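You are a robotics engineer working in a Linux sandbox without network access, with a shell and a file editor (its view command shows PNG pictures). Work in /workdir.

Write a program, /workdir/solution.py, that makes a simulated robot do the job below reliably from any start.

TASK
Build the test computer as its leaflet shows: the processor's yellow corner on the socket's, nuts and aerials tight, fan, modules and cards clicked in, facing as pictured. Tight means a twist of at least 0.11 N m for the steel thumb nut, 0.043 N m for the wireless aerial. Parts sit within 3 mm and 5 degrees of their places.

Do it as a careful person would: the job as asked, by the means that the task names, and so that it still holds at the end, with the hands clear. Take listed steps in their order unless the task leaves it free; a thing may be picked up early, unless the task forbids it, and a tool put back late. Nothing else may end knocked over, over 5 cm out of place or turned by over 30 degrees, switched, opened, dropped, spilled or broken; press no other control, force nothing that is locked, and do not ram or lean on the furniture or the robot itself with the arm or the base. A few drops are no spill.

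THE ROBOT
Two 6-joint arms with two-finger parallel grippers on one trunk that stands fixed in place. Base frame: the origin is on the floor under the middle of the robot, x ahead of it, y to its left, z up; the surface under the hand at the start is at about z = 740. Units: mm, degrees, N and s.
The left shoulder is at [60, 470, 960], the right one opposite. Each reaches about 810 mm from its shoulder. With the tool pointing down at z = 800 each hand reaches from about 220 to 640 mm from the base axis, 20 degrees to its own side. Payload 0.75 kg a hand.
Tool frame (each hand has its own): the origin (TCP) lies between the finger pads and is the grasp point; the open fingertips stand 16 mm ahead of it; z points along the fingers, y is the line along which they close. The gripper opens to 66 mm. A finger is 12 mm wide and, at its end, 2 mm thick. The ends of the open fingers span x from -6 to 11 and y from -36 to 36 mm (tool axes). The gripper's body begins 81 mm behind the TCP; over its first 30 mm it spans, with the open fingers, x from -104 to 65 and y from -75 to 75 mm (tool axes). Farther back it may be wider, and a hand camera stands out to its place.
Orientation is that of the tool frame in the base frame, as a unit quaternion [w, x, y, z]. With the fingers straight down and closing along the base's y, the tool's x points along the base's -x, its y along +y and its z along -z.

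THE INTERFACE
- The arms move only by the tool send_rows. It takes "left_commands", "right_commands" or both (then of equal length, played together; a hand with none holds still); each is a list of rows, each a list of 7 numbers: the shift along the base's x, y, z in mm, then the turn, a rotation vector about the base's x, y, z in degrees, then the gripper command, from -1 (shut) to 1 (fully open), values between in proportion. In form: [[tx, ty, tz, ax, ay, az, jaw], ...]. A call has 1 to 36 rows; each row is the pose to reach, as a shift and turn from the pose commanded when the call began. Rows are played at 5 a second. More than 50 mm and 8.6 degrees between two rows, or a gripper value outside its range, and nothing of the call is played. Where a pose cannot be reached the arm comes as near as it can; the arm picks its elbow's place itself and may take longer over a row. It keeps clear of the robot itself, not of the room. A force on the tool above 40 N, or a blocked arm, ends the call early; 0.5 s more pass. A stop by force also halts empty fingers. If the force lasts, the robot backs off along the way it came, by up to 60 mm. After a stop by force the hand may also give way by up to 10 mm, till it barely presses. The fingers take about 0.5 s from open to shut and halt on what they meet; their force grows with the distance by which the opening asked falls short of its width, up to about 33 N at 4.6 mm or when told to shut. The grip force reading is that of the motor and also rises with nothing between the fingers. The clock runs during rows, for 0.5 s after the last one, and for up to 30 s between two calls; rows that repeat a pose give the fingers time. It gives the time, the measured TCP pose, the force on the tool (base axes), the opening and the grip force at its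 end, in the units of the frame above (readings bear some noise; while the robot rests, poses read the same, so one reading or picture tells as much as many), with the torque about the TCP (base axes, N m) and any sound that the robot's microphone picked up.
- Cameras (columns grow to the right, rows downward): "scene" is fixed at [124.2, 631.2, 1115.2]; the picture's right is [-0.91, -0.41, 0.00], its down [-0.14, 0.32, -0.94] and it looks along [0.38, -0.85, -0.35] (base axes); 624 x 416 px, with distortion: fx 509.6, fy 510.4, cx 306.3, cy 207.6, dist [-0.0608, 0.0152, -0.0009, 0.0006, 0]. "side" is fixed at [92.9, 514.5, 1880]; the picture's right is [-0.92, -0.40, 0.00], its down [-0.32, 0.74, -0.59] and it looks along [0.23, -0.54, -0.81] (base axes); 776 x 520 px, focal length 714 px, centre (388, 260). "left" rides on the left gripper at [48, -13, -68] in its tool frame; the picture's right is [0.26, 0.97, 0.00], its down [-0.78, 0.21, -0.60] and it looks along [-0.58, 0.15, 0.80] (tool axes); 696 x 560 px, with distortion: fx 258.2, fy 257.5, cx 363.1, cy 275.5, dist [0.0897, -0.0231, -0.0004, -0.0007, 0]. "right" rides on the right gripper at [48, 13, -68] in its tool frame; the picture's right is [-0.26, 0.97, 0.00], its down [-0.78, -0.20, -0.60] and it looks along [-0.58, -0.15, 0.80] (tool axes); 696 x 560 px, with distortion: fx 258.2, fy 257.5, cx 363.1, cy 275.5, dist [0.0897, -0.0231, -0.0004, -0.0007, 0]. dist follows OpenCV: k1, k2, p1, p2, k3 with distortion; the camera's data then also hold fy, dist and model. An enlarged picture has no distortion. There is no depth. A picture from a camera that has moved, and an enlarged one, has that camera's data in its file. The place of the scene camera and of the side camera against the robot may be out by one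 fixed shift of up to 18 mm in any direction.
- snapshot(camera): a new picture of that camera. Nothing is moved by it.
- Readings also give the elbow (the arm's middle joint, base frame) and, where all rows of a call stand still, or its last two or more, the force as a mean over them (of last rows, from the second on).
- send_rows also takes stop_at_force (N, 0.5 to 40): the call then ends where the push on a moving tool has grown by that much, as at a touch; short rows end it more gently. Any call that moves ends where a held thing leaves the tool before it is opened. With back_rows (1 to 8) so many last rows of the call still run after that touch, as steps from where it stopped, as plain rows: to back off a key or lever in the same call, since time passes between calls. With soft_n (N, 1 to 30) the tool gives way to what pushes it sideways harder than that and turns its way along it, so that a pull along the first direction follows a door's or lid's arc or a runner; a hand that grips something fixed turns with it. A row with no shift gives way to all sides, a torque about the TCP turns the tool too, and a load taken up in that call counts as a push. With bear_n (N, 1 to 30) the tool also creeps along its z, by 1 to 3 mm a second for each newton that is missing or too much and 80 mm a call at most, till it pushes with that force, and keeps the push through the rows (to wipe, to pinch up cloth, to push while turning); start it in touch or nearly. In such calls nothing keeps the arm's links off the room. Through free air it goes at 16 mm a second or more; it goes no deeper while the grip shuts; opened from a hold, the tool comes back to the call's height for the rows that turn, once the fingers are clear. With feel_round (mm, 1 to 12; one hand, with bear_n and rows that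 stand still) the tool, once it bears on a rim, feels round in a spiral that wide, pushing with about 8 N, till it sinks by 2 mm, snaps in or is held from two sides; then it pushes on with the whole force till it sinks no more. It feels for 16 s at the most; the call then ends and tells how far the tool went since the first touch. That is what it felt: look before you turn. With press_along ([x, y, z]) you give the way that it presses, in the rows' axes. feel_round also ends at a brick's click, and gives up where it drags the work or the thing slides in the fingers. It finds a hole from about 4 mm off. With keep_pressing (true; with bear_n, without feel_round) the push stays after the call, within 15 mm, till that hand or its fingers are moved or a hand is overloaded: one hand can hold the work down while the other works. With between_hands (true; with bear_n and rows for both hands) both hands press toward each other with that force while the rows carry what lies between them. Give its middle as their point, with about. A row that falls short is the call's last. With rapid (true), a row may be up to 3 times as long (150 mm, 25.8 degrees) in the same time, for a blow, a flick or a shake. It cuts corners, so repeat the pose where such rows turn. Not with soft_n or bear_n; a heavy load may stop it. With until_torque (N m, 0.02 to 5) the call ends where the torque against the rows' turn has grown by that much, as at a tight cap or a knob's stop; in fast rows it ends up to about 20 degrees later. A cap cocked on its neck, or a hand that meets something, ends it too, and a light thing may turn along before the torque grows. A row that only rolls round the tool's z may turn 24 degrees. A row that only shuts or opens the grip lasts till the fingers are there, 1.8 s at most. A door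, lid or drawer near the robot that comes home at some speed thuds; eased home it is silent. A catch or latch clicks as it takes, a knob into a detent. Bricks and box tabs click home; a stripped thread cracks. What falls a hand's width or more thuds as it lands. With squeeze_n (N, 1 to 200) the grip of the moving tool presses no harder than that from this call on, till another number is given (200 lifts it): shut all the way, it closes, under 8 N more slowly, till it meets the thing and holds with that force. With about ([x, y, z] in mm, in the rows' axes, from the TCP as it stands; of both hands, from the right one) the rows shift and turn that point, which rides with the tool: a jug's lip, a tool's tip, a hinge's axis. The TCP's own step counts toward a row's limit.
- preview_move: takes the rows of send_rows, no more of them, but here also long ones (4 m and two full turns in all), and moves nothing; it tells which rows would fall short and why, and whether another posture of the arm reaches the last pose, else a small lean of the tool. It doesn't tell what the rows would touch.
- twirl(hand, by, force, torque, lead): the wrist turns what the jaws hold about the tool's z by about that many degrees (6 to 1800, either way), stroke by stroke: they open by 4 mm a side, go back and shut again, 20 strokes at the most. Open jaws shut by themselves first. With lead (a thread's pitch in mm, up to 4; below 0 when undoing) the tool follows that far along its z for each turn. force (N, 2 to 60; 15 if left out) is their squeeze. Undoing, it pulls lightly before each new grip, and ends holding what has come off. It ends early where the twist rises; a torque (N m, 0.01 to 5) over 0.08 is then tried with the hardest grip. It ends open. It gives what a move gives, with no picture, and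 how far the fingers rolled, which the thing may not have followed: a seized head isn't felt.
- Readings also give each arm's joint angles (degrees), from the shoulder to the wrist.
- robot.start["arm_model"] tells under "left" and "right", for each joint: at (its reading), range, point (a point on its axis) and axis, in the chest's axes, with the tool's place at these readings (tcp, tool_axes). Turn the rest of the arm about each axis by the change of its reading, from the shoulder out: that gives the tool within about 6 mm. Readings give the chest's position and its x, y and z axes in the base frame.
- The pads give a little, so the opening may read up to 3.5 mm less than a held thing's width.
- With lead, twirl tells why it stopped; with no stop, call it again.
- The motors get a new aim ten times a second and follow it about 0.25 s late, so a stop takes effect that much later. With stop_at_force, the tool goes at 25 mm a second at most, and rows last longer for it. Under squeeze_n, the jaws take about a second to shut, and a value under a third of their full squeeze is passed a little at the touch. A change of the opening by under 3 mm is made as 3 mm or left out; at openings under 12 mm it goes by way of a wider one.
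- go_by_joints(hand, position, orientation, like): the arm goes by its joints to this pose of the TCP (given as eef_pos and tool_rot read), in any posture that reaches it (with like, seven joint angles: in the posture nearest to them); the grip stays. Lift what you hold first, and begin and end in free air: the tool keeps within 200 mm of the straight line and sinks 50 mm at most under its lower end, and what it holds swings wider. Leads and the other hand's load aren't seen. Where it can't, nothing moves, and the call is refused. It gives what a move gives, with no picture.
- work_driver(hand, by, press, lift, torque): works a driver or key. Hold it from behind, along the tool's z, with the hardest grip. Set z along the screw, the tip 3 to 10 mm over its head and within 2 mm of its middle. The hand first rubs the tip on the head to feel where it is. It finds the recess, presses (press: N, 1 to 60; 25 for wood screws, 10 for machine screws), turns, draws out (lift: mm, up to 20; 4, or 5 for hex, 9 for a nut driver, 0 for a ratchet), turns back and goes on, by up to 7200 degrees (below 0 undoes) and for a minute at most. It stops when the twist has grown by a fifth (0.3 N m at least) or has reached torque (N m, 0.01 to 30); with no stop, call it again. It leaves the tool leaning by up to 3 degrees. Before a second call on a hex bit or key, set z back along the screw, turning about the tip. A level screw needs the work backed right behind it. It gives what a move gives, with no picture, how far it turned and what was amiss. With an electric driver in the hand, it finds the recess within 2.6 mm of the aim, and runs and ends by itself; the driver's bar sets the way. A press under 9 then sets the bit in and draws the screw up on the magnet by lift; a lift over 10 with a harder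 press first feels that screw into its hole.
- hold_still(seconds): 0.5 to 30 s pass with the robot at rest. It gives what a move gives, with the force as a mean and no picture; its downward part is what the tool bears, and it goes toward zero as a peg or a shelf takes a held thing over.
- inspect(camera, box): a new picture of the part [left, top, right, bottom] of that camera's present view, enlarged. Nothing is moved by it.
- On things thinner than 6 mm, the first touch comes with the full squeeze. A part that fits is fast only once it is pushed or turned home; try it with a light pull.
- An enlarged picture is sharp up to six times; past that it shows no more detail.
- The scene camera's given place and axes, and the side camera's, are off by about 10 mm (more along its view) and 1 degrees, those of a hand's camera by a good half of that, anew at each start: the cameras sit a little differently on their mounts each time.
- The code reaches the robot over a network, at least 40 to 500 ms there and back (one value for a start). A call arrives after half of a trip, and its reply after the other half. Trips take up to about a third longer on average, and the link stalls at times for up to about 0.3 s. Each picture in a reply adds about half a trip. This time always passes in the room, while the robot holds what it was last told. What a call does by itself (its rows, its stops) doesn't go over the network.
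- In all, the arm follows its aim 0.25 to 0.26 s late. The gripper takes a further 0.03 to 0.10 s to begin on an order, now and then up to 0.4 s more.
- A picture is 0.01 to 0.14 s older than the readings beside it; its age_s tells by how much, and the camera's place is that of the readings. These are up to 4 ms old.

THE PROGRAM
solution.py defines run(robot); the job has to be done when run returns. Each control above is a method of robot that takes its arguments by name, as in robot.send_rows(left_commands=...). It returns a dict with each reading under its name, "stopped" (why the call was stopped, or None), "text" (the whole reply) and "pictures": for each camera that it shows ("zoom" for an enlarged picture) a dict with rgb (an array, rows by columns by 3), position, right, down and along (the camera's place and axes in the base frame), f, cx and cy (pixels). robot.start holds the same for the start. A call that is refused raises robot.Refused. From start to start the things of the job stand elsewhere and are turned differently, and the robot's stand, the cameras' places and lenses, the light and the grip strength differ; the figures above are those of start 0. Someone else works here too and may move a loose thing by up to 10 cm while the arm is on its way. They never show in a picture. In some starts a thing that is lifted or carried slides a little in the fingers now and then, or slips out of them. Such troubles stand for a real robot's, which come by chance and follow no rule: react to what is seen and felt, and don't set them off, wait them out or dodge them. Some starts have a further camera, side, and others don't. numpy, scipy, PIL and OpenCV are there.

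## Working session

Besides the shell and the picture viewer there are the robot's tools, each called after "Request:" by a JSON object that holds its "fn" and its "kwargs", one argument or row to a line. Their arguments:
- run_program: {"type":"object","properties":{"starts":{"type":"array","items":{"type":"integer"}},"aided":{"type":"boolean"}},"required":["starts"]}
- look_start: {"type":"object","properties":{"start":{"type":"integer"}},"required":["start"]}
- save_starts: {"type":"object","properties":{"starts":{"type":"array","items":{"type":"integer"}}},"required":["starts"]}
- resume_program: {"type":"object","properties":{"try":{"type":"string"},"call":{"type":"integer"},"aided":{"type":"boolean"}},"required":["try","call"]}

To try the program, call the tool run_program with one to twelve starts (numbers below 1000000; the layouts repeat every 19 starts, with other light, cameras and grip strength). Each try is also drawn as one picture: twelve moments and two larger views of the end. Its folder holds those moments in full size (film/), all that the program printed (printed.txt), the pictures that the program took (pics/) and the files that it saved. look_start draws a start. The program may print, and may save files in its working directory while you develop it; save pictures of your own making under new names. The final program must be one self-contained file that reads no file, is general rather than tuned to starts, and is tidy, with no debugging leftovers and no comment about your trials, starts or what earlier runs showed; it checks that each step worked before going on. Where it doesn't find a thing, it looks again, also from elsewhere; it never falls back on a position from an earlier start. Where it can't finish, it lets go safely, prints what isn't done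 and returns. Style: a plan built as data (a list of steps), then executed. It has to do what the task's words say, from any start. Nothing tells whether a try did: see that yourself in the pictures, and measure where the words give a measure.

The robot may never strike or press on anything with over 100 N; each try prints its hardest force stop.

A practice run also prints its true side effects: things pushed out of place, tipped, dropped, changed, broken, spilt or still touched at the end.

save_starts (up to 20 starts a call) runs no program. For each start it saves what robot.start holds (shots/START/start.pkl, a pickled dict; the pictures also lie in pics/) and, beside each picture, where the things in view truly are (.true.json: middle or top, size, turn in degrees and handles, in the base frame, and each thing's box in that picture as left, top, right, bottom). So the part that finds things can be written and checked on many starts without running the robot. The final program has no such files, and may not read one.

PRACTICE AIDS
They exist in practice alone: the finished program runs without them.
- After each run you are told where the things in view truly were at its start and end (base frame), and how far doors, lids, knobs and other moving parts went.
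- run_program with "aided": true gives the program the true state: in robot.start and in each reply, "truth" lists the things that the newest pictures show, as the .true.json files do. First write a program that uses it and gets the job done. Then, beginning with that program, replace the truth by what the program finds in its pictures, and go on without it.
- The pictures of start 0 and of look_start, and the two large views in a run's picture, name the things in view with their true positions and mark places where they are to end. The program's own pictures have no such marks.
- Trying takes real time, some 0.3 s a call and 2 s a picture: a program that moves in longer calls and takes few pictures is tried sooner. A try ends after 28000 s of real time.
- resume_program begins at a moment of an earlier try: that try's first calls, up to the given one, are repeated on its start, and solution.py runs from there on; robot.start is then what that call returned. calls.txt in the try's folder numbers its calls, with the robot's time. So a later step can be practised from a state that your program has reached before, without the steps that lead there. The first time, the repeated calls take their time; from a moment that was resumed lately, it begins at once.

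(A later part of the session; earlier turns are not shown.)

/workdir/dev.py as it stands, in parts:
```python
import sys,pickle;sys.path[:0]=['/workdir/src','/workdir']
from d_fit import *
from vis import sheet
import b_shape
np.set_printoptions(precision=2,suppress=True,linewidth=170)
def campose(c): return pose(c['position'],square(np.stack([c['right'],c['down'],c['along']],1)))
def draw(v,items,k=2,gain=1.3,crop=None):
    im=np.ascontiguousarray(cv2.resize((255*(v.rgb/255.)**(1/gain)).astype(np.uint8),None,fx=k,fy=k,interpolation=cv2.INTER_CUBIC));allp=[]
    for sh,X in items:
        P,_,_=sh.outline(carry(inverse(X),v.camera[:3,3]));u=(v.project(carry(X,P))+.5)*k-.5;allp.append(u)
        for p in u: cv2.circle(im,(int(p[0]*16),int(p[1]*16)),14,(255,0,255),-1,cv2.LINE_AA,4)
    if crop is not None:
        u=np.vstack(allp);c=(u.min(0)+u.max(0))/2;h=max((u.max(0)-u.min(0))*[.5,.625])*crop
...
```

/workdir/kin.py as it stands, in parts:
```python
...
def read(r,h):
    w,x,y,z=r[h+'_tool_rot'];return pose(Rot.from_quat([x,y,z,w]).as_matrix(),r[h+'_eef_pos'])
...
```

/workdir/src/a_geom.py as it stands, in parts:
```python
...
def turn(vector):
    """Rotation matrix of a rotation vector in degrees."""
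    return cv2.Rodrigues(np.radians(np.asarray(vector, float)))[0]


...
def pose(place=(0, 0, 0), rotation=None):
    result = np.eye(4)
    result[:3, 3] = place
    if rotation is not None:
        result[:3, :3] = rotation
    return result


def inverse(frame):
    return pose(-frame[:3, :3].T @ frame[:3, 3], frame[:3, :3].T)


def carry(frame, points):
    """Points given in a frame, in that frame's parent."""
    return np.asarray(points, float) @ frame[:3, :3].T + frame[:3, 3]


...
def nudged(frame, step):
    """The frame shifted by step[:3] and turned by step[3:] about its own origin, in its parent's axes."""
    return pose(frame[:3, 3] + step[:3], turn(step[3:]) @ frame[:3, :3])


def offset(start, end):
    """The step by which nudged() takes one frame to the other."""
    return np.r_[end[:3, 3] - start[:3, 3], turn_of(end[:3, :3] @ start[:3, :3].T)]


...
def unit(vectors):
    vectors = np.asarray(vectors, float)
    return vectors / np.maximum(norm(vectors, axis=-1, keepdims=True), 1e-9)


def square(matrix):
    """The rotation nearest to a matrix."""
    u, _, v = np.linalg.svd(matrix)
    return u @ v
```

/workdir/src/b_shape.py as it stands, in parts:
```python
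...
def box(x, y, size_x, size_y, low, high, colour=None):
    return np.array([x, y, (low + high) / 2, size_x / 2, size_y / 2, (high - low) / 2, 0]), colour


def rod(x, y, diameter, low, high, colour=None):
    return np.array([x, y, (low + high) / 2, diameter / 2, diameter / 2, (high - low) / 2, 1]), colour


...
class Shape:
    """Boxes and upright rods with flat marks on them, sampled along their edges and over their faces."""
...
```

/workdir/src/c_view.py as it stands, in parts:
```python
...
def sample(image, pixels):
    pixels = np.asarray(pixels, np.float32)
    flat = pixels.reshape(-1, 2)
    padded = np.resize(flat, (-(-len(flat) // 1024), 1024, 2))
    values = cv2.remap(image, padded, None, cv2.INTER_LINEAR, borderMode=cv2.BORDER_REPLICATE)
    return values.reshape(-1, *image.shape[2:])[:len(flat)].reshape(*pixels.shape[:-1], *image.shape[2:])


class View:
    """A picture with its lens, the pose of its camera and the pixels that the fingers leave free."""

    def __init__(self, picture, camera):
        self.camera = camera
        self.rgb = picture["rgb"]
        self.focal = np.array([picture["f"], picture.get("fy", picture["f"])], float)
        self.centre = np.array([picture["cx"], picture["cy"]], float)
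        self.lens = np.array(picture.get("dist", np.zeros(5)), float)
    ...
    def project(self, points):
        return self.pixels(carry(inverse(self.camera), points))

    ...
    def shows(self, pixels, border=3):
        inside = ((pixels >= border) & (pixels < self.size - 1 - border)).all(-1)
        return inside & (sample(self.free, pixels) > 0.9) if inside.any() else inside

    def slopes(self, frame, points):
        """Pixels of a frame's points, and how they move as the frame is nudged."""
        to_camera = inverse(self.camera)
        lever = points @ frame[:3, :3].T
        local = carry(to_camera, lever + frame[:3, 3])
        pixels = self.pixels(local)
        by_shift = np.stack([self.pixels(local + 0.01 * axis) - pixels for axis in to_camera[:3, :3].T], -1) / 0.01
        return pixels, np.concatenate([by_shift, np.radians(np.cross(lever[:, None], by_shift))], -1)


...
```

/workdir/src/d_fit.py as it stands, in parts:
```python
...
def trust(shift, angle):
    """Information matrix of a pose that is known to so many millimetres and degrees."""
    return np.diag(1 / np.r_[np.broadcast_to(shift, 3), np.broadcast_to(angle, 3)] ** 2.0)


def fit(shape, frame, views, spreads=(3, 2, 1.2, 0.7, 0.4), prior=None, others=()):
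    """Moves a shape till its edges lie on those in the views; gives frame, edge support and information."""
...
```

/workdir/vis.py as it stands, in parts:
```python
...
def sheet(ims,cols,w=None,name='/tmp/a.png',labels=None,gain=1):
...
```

View /tmp/a.png

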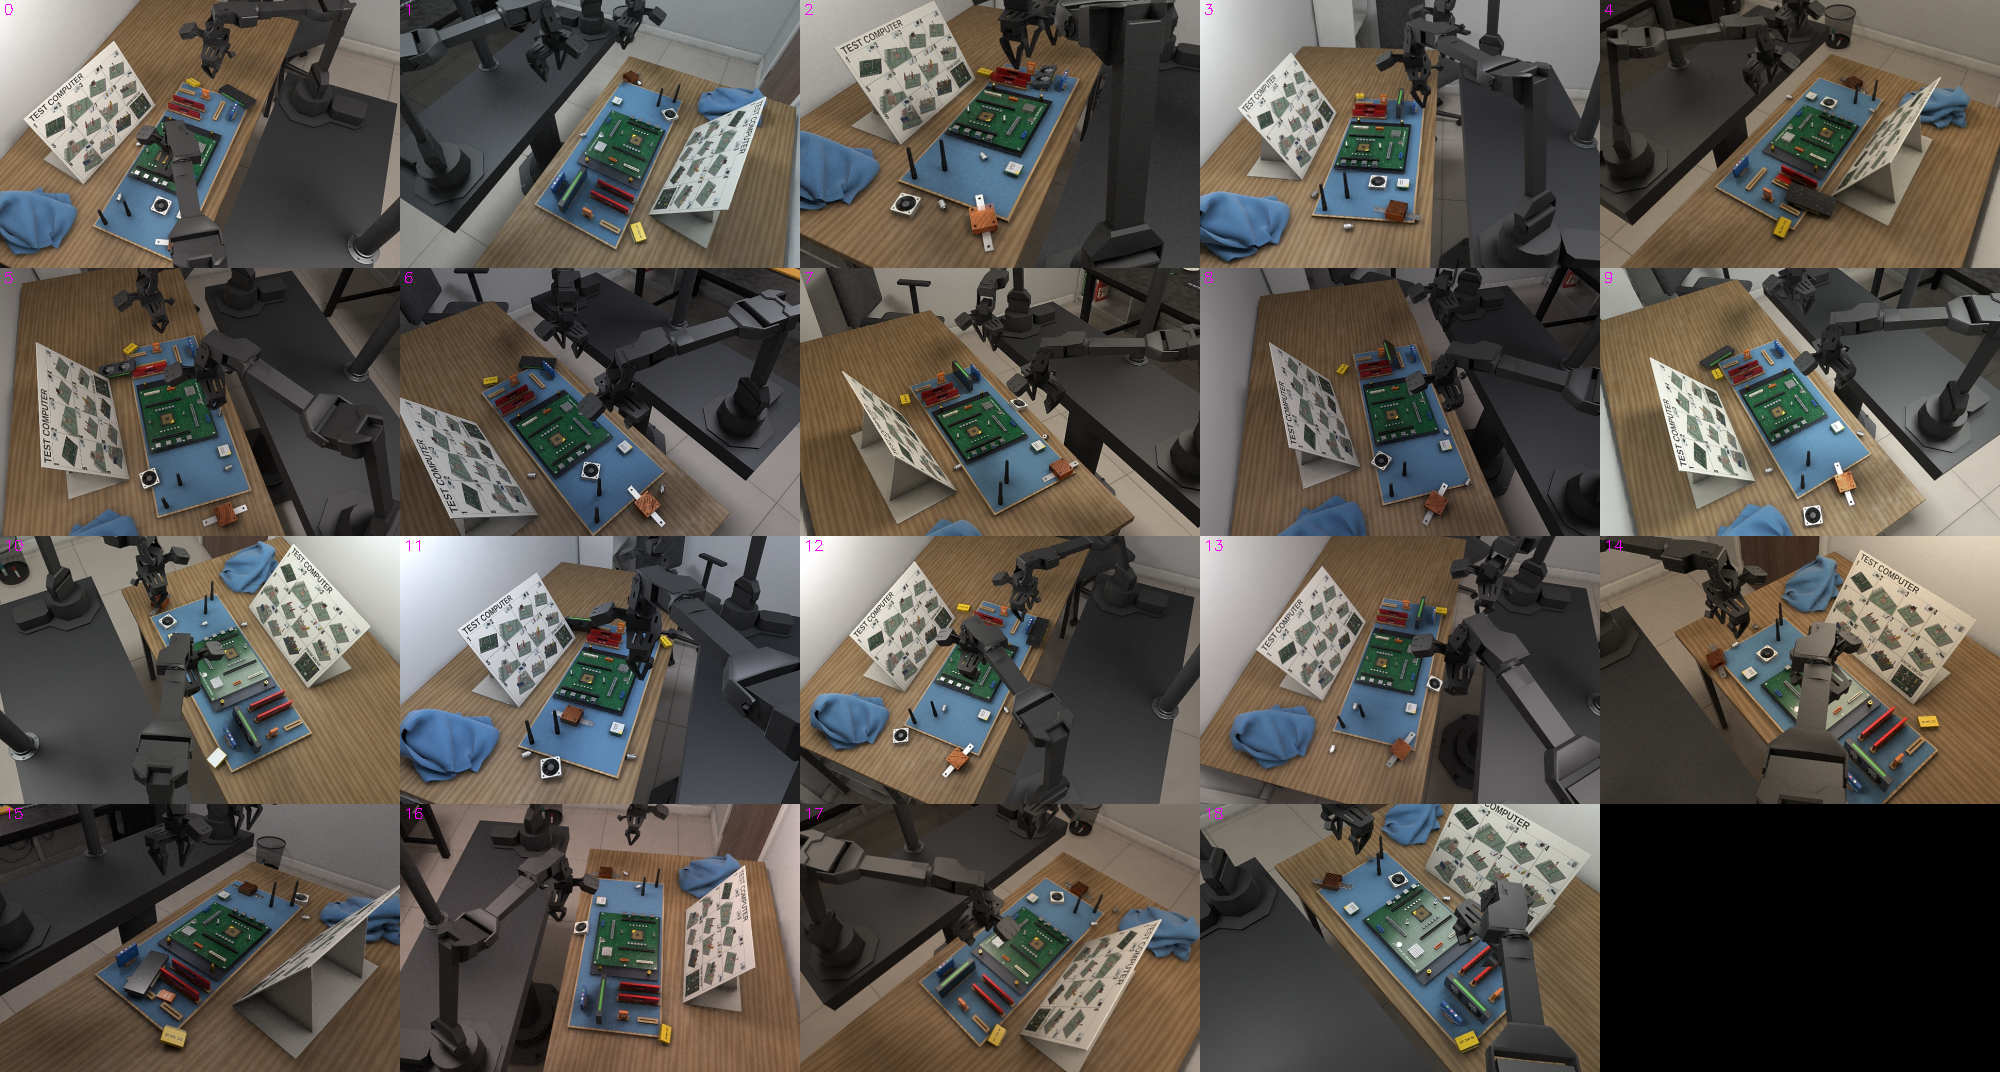

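```bash
cd /workdir; git init -q 2>/dev/null; mv src/e_specks.py src/g_sight.py
./py - <<'E'
import pickle,numpy as np,textwrap
v,S=pickle.load(open('data/featB.pkl','rb'));S=S[np.lexsort((S[:,1],np.round(S[:,0]/15)))]
txt=textwrap.fill(' '.join(f'{x:.2f},{y:.2f}' for x,y,_ in S),116,initial_indent='    ',subsequent_indent='    ')
txt=textwrap.fill(', '.join(f'{x:.2f},~{y:.2f}' for x,y,_ in S),118,initial_indent='    ',subsequent_indent='    ',break_on_hyphens=False).replace('~',' ')
open('src/e_board.py','w').write('''from d_fit import *


# ---------------------------------------------------------------- the bench
# The world's frame lies on the table under the middle of the mainboard; the ports are on its +y side.

MAT, PCB, SLOT_TOP = 12.0, 29.0, 37.4

# The small bright components on the circuit board, which serve as landmarks.
SPECKS = np.insert(np.reshape([
'''+txt+'''], (-1, 2)), 2, PCB, axis=1)

SLOTS = {"right memory": (36, -31, 132.8, 8.2), "left memory": (36, 104.9, 132.8, 8.2),
         "orange": (-4.4, -83.75, 28.6, 10.3), "yellow": (66.5, -83.85, 54.6, 10),
         "graphics": (-57.9, 49.35, 8.2, 92), "sound": (-99, 75, 9.9, 28.8)}
SOCKET = (36, 36.95)
STUDS = [(-24, 36.95), (96, 36.95)]
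POSTS = [(-85.4, -126.8), (84.4, -126.9)]

MAINBOARD = Shape(
    [box(0, 0, 240, 290, MAT, 17.5), box(0, 15.2, 225.5, 244.2, PCB - 1.6, PCB), box(*SOCKET, 47.9, 47.9, PCB, 33.2),
     box(-69.1, -53.3, 34, 35, PCB, 38), box(36, 79.7, 66, 5.5, PCB, 35.7), box(36, -6.2, 68, 7.8, PCB, 34.6)]
    + [box(*slot, PCB, SLOT_TOP) for slot in SLOTS.values()]
    + [box(x, 129.7, 16, 14, PCB, 42.7) for x in (-19.6, 14.3, 50.4, 85.3)]
    + [solid for stud in STUDS for solid in (rod(*stud, 8.9, PCB, 38.3), rod(*stud, 5, 38.3, 55))]
    + [solid for post in POSTS for solid in (rod(*post, 12.5, 17.5, 41.8), rod(*post, 5.9, 41.8, 49.7))], spacing=5)
''')
E
cat > src/f_hand.py <<'E'
from e_board import *


# ---------------------------------------------------------------- the gripper

OPEN, TIP, PAD_X = 66.0, 16.0, 3.0

# Cuts through a finger: z, then its span in x and, from the inside of its tip, in y.
FINGER = np.array([(16, -1.4, 8.4, 0, 2), (0, -7, 11.3, 1.6, 9.3), (-25, -16, 16.4, 4.2, 20.3), (-33, -19, 29, 5, 24),
                   (-46, -24, 33, 6.2, 25), (-58, -28, 32, 7, 25), (-80, -26, 27, 8, 28)], float)
FINGER_EDGES = np.array([(-1.5, -0.1, 15.8, -23.9, 6.15, -46.1), (8.35, 2.3, 15.6, 16.5, 20.2, -25.05),
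                         (2.48, 1.7, -0.5, -14.72, 6.48, -48.06), (1.5, 1.83, 0.7, 6.24, 4.23, -23.4),
                         (8.9, 0.48, 13.2, 15.6, 4.46, -22.35)]).reshape(-1, 2, 3)


def finger_cut(z):
    return [np.interp(-z, -FINGER[:, 0], FINGER[:, column]) for column in range(1, 5)]


def finger_balls():
    """Balls (middle and radius) that fill one finger."""
    balls, z = [], TIP - 1.2
    while z > -80:
        left, right, inner, outer = finger_cut(z)
        radius = (outer - inner) / 2
        count = int(np.ceil((right - left - 2 * radius) / (1.5 * radius))) + 1
        balls += [(x, inner + radius, z, 1.05 * radius) for x in np.linspace(left + radius, right - radius, count)]
        z -= 1.5 * radius
    return np.array(balls)


FINGER_BALLS = finger_balls()
BODY_BALLS = np.array([(x, y, -101, 27) for x in (-16, 11) for y in (-53, -18, 18, 53)]
                      + [(x, y, -116, 29) for x in (-58, -94) for y in (-6, 6)]
                      + [(0, 0, z, 37) for z in (-140, -172, -204)] + [(38, 0, -105, 17)], float)


def hand_balls(sign, gap):
    """Balls that fill a gripper, in its tool frame."""
    finger = FINGER_BALLS + [0, gap / 2, 0, 0]
    return np.vstack([finger, finger * [1, -1, 1, 1], BODY_BALLS, [(56, 13 * sign, -86, 22)]])


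class Fingers:
    """The straight edges of the open fingers, to be fitted like a shape."""
    spacing = 2

    def __init__(self, gap):
        lines = np.vstack([(FINGER_EDGES + [0, gap / 2, 0]) * [1, side, 1] for side in (-1, 1)])
        counts = (norm(lines[:, 1] - lines[:, 0], axis=1) / self.spacing).astype(int)
        self.points = np.vstack([np.linspace(*line, count) for line, count in zip(lines, counts)])
        self.along = np.repeat(unit(lines[:, 1] - lines[:, 0]), counts, 0)

    def outline(self, eye):
        return self.points, self.along, np.ones(len(self.points), bool)


def mask_fingers(view, tool, gap, margin=0.7):
    """Marks the pixels that the fingers of a gripper cover."""
    to_camera = inverse(view.camera) @ tool
    share = np.linspace(0, 1, 7)[:, None, None]
    for side in (-1, 1):
        cuts = np.array([[(x, side * (y + gap / 2), z + margin) for x in (left - margin, right + margin)
                          for y in (inner - margin, outer + margin)] for z, left, right, inner, outer in FINGER])
        for one, other in zip(cuts, cuts[1:]):
            corners = one + share * (other - one)
            local = carry(to_camera, (corners + share[:, None] * (corners[:, [2, 3, 0, 1]] - corners)).reshape(-1, 3))
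            local = local[local[:, 2] > 3]
            if len(local) > 2:
                cv2.fillConvexPoly(view.free, cv2.convexHull(view.pixels(local).astype(np.int32)), 0)
E
python3 - <<'E'
s=open('/workdir/src/g_sight.py').read()
s=s.replace("from d_fit import *\nPCB = 22.0\n","from f_hand import *\n\n\n# ---------------------------------------------------------------- finding the fingers and the mainboard\n\n"+'''def eye_in_tool(pictures, nominal, gap):
    """The pose of a hand's camera in its tool frame, from where its pictures show the fingers."""
    views, fingers = [View(picture, nominal) for picture in pictures], Fingers(gap)
    steps = np.arange(-16.5, 17, 1.5)
    shifts = np.stack(np.meshgrid(steps, steps, steps), -1).reshape(-1, 3)
    points, along = fingers.points[::2], fingers.along[::2]
    strokes = np.mean([view.strokes(4) for view in views], 0)
    pixels = views[0].project(points + shifts[:, None])
    scores = stroke_scores(strokes, pixels, views[0].project(points + along) - views[0].project(points))
    seen = ((pixels > 0) & (pixels < views[0].size)).all(-1)
    fits = [fit(fingers, pose(shifts[index]), views, (1.2, 0.7, 0.4, 0.2, 0.15), (np.eye(4), trust(7, 0.5)))
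            for index in np.argsort(-(scores * seen).sum(1) / (seen.sum(1) + 10))[:3]]
    frame, support, _ = max(fits, key=lambda found: found[1])
    return inverse(frame) @ nominal, support


def green_patch(view, level):
    """Middle and turn of the largest green patch at about a level, or None."""
    x, y = np.meshgrid(np.arange(100, 900, 4.0), np.arange(-500, 500, 4.0))
    pixels = view.project(np.stack([x, y, np.full_like(x, level)], -1))
    red, green, blue = sample(view.smooth, pixels).transpose(2, 0, 1)
    mask = (green > 1.08 * red + 3) & (green > 1.04 * blue + 2) & view.shows(pixels)
    mask = cv2.morphologyEx(mask.astype(np.uint8), cv2.MORPH_CLOSE, np.ones((7, 7)))
    outlines = cv2.findContours(cv2.morphologyEx(mask, cv2.MORPH_OPEN, np.ones((5, 5))), cv2.RETR_EXTERNAL,
                                cv2.CHAIN_APPROX_SIMPLE)[0]
    largest = max(outlines, key=cv2.contourArea, default=None)
    if largest is None or cv2.contourArea(largest) < 500:
        return None
    (u, v), _, angle = cv2.minAreaRect(largest)
    return np.array([100 + 4 * u, 4 * v - 500]), (angle + 45) % 90 - 45
''')
open('/workdir/src/g_sight.py','w').write(s)
s=open('/workdir/src/c_view.py').read()
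s=s.replace('''    def slopes(self, frame, points):''','''    def strokes(self, reach):
        """For each of eight directions, how much of an edge runs that way within reach of each pixel."""
        shade = np.log(self.smooth + 12)
        right, down = cv2.Sobel(shade, -1, 1, 0, scale=1 / 8), cv2.Sobel(shade, -1, 0, 1, scale=1 / 8)
        rr, rd, dd = (right * right).mean(2), (right * down).mean(2), (down * down).mean(2)
        maps = []
        for angle in np.arange(8) * np.pi / 8:
            along = np.abs(rr * np.cos(angle) ** 2 + rd * np.sin(2 * angle) + dd * np.sin(angle) ** 2)
            rise = np.maximum(np.sqrt(np.abs(rr + dd - along)) - 1.5 * np.sqrt(along) - 0.005, 0).astype(np.float32)
            wide = cv2.dilate(rise / (rise + 0.03) * self.free, np.ones((2 * reach + 1, 2 * reach + 1)))
            maps.append(cv2.GaussianBlur(wide, (0, 0), 0.7 * reach))
        return np.stack(maps)

    def slopes(self, frame, points):''')
s=s.replace('''class View:''','''def stroke_scores(strokes, pixels, tangents):
    """What View.strokes holds at some pixels, for edges that run along the tangents."""
    way = np.round(np.arctan2(tangents[..., 1], tangents[..., 0]) * 8 / np.pi).astype(int) % 8
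    columns, rows = np.moveaxis(np.clip(pixels + 0.5, 0, np.array(strokes.shape[:0:-1]) - 1).astype(int), -1, 0)
    return strokes[way, rows, columns]


class View:''')
open('/workdir/src/c_view.py','w').write(s)
E
cat > src/h_arm.py <<'E'
from g_sight import *


# ---------------------------------------------------------------- the arms

LIMITS = np.array([(-120, 120), (-70, 62), (30, 158), (-165, 165), (14, 118), (-165, 165)], float)
STIFFNESS = np.radians([60, 290, 220, 10, 37, 10])     # N m per degree
CALIBRATION_SPREAD = np.r_[[60] * 3, 1, 1, 20, [2] * 6, [0.2] * 3, [0.7] * 3, [0.15] * 3]


def chain(sign, joints):
    """The tool's pose in the robot's base frame, with a point on each joint's axis and those axes."""
    rotation, place = np.eye(3), np.array([60, -470 * sign, 960.0])
    points, axes = [], []
    for index, link in enumerate(((0, 0, 0), (60, 0, 300), (0, 0, 300), (0, 0, 0), (0, 0, 0), (0, 0, 200))):
        axis = np.array((0, 1.0, 0) if index in (1, 2, 4) else (0, 0, sign))
        points.append(place)
        axes.append(rotation @ axis)
        rotation = rotation @ turn(axis * joints[index])
        place = place + rotation @ link
    return pose(place, rotation), np.array(points), np.array(axes)


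def unchain(sign, frames):
    """Joint angles for one or many tool poses in the robot's base frame; not a number where out of reach."""
    wrist = frames[..., :3, 3] - 200 * frames[..., :3, 2] - [60, -470 * sign, 960]
    upper, span = np.hypot(60, 300), norm(wrist, axis=-1)
    span = np.where((span < upper + 300) & (span > 10), span, np.nan)
    swing, bend = np.arctan2(wrist[..., 1], wrist[..., 0]), np.arctan2(60, 300)
    shoulder = np.arccos(wrist[..., 2] / span) - np.arccos((upper ** 2 + span ** 2 - 9e4) / (2 * upper * span)) - bend
    elbow = np.pi - np.arccos((upper ** 2 + 9e4 - span ** 2) / (600 * upper)) + bend
    cos, sin, pitch = np.cos(swing)[..., None], np.sin(swing)[..., None], (shoulder + elbow)[..., None]
    ahead, y = cos * frames[..., 0, :3] + sin * frames[..., 1, :3], cos * frames[..., 1, :3] - sin * frames[..., 0, :3]
    x = np.cos(pitch) * ahead - np.sin(pitch) * frames[..., 2, :3]
    z = np.sin(pitch) * ahead + np.cos(pitch) * frames[..., 2, :3]
    return np.degrees(np.stack([sign * swing, shoulder, elbow, sign * np.arctan2(y[..., 2], x[..., 2]),
                                np.arccos(np.clip(z[..., 2], -1, 1)), sign * np.arctan2(z[..., 1], -z[..., 0])], -1))


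def torques(points, axes, place, force):
    """The joint torques (N m) that a force at a place makes."""
    return (np.cross(place - points, force) * axes).sum(1) / 1000


def weight_torques(sign, joints):
    """The torques that the arm's own weight makes."""
    tool, points, axes = chain(sign, joints)
    links = ((7.85, (points[1] + points[2]) / 2, 2), (8.83, (points[2] + points[3]) / 2, 3),
             (8.83, points[3] + 100 * tool[:3, 2], 6))
    return sum(torques(points, axes, place, (0, 0, -weight)) * (np.arange(6) < count) for weight, place, count in links)


class Arm:
    """One arm: what it reads, what it was told, and how its readings relate to the world."""

    def __init__(self, side, reply):
        self.side, self.sign = side, 1 if side == "right" else -1
        s = self.sign
        self.mount = pose((48, 13 * s, -68), square(np.array(
            [(-0.2578 * s, 0.9662, 0), (-0.7749, -0.2066 * s, -0.5974), (-0.5772, -0.1542 * s, 0.8019)]).T))
        self.eye = self.mount
        self.rough_base, self.errors, self.sightings = pose((0, 0, -TABLE)), np.zeros(21), []
        self.lean, self.drag = np.ones(6), np.zeros((2, 6))
        self.held, self.jaw = None, OPEN
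        self.note(reply)
        self.command = chain(s, self.read + self.lag(self.read, np.zeros(6)))[0]

    def note(self, reply):
        w, x, y, z = reply[self.side + "_tool_rot"]
        frame = pose(reply[self.side + "_eef_pos"], Rotation.from_quat([x, y, z, w]).as_matrix())
        self.read = unchain(self.sign, frame)
        self.gap = reply[self.side + "_finger_gap"]

    @property
    def base(self):
        return nudged(self.rough_base, self.errors[:6])

    def bend(self, read):
        """By how much the joints truly differ from their readings."""
        load = weight_torques(self.sign, read)
        return self.errors[6:12] + np.insert(self.errors[12:15], [0, 2, 3], 0) * load

    def tool_at(self, read):
        return self.base @ chain(self.sign, read + self.bend(read))[0] @ nudged(np.eye(4), self.errors[15:])

    @property
    def tool(self):
        return self.tool_at(self.read)

    def true_joints(self, frames):
        return unchain(self.sign, inverse(self.base) @ frames @ inverse(nudged(np.eye(4), self.errors[15:])))

    def margin(self, frames):
        """How many degrees the joints stay within their limits at one or many poses."""
        joints = self.true_joints(frames)
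        return np.nan_to_num(np.minimum(joints - LIMITS[:, 0], LIMITS[:, 1] - joints).min(-1), nan=-99)

    def read_for(self, frame):
        joints = self.true_joints(frame)
        return joints - self.bend(joints - self.errors[6:12]) if np.isfinite(joints).all() else joints

    def lag(self, read, lean):
        """How far the command has to lead each joint, against its sag and its friction on the side it leans to."""
        load = weight_torques(self.sign, read)
        friction = np.array([0.12, 0.03 + 0.095 * abs(load[1]), 0.33, 0.1, 0.17, 0.1])
        return load * [0, -0.15, -0.085, -0.5, -0.37, 0] + lean * friction

    def learn(self, read, apparent, information):
        """Fits the arm's errors to all sightings of the mainboard, given where it has just seemed to lie."""
        tool = inverse(apparent) @ self.tool_at(read)
        about_tool = np.eye(6)
        about_tool[:3, 3:] = np.radians(np.cross(tool[:3, 3], np.eye(3))).T
        scatter = np.linalg.inv(information) + about_tool @ np.linalg.inv(trust(0.35, 0.06)) @ about_tool.T
        self.sightings.append((read, tool, np.linalg.inv(scatter)))
        for _ in range(3 if len(self.sightings) < 4 else 1):
            belief = np.diag(CALIBRATION_SPREAD ** -2.0)
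            pull = -belief @ self.errors
            for joints, seen, weight in self.sightings[:12] + self.sightings[12:][-30:]:
                slopes, miss = self._slopes(joints), offset(np.eye(4), self.tool_at(joints) @ inverse(seen))
                weight = weight / (1 + (len(self.sightings) > 3) * miss @ weight @ miss / 60)
                belief += slopes.T @ weight @ slopes
                pull -= slopes.T @ weight @ miss
            self.errors = self.errors + np.linalg.solve(belief, pull)

    def _slopes(self, read):
        """How the tool moves, as a shift and turn about the world's origin, with each of the errors."""
        base, load = self.base, weight_torques(self.sign, read)
        tool, points, axes = chain(self.sign, read + self.bend(read))
        tool, axes = base @ tool, axes @ base[:3, :3].T

        def turning(places, about):
            return np.c_[np.radians(np.cross(places, about)), about]
        joints = turning(carry(base, points), axes)
        return np.vstack([np.eye(3, 6), turning(base[:3, 3], np.eye(3)), joints, (joints * load[:, None])[[1, 2, 4]],
                          np.c_[tool[:3, :3].T, np.zeros((3, 3))], turning(tool[:3, 3], tool[:3, :3].T)]).T

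    def link_balls(self, read):
        """Balls along the upper arm and the forearm."""
        points = carry(self.base, chain(self.sign, read + self.errors[6:12])[1])
        return np.c_[np.vstack([np.linspace(points[1], points[2], 6), np.linspace(points[2], points[3], 7)[1:]]),
                     np.full(12, 45)]
E
sed -i 's/^MAT, PCB, SLOT_TOP = 12.0, 29.0, 37.4/TABLE = 740.0\nMAT, PCB, SLOT_TOP = 12.0, 29.0, 37.4/' src/e_board.py
cat > /tmp/f.py <<'E'
from dev import *
from h_arm import *
import time
ims=[]
for s in (0,3,7,13):
  st=pickle.load(open(f'shots/{s}/start.pkl','rb'))
  for h in ('left','right'):
    a=Arm(h,st);t=time.time()
    print(a.read,st[h+'_joint angles'])
    a.eye,sup=eye_in_tool([st['pictures'][h]],a.mount,66);print(offset(a.mount,a.eye),sup,time.time()-t)
    v=View(st['pictures'][h],pose((0,0,740))@a.tool@a.eye);mask_fingers(v,pose((0,0,740))@a.tool,66);print(green_patch(v,769))
    im=v.rgb.copy();im[v.free<.5,0]+=70;ims.append(im)
print(len(FINGER_BALLS))
sheet(ims,4,w=400)
E
./py /tmp/f.py
```

```text
[55.72 33.72 58.14 -0.05 89.22 55.38] [55.7, 33.8, 0.0, 58.1, 0.0, 89.1, 55.4]
[ 1.04  0.24 -0.23 -0.51  0.08  0.49] 0.5538785532463029 0.3770763874053955
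(array([386.21, -88.29]), 2.862405300140381)
[29.5  -0.38 90.17  0.04 90.98 29.39] [29.5, -0.2, 0.0, 90.0, 0.0, 91.0, 29.4]
[ 4.21 -2.44 -6.31  0.54  0.1  -0.25] 0.7552897474414922 0.27019238471984863
(array([ 421.93, -107.52]), -2.7263107299804688)
[51.65 14.69 72.71  0.02 93.49 51.42] [51.6, 14.8, 0.0, 72.7, 0.1, 93.5, 51.4]
[-2.8  -1.2   5.33  0.31 -0.22 -0.3 ] 0.6539135657001651 0.2580380439758301
(array([461.64,  10.56]), -3.8140792846679688)
[59.99  9.73 71.89 -0.11 99.25 59.86] [60.0, 9.8, 0.0, 71.9, -0.1, 99.2, 59.8]
[ -6.18 -11.52   2.29  -0.32   0.44   0.12] 0.6747242102625164 0.2727484703063965
(array([470., -12.]), 0.0)
[44.57 22.8  76.05 -0.09 82.2  44.24] [44.6, 22.9, 0.0, 76.0, -0.1, 82.2, 44.3]
[ 3.87 -2.03 -8.88 -0.47  0.04  0.25] 0.6266376688037448 0.24909448623657227
(array([419.7 , -31.67]), -3.012786865234375)
[41.96 12.61 86.33 -0.04 81.88 41.74] [42.0, 12.7, 0.0, 86.2, 0.0, 81.9, 41.7]
[-0.44  0.07 -4.94 -0.26 -0.15 -0.35] 0.6431889160929556 0.24849176406860352
(array([499.13, -45.85]), -1.2453689575195312)
[50.5   8.45 76.79 -0.07 95.74 50.26] [50.5, 8.5, 0.0, 76.8, 0.0, 95.7, 50.2]
[-1.43  3.59 -2.08  0.    0.23  0.04] 0.6422434218545536 0.23820233345031738
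None
[60.15 12.03 70.32 -0.   98.58 59.81] [60.1, 12.1, 0.0, 70.2, 0.1, 98.7, 59.8]
[-2.45 -1.07 -4.14  0.04 -0.43  0.31] 0.5943814725455122 0.31403303146362305
(array([518., -56.]), 0.0)
51
```

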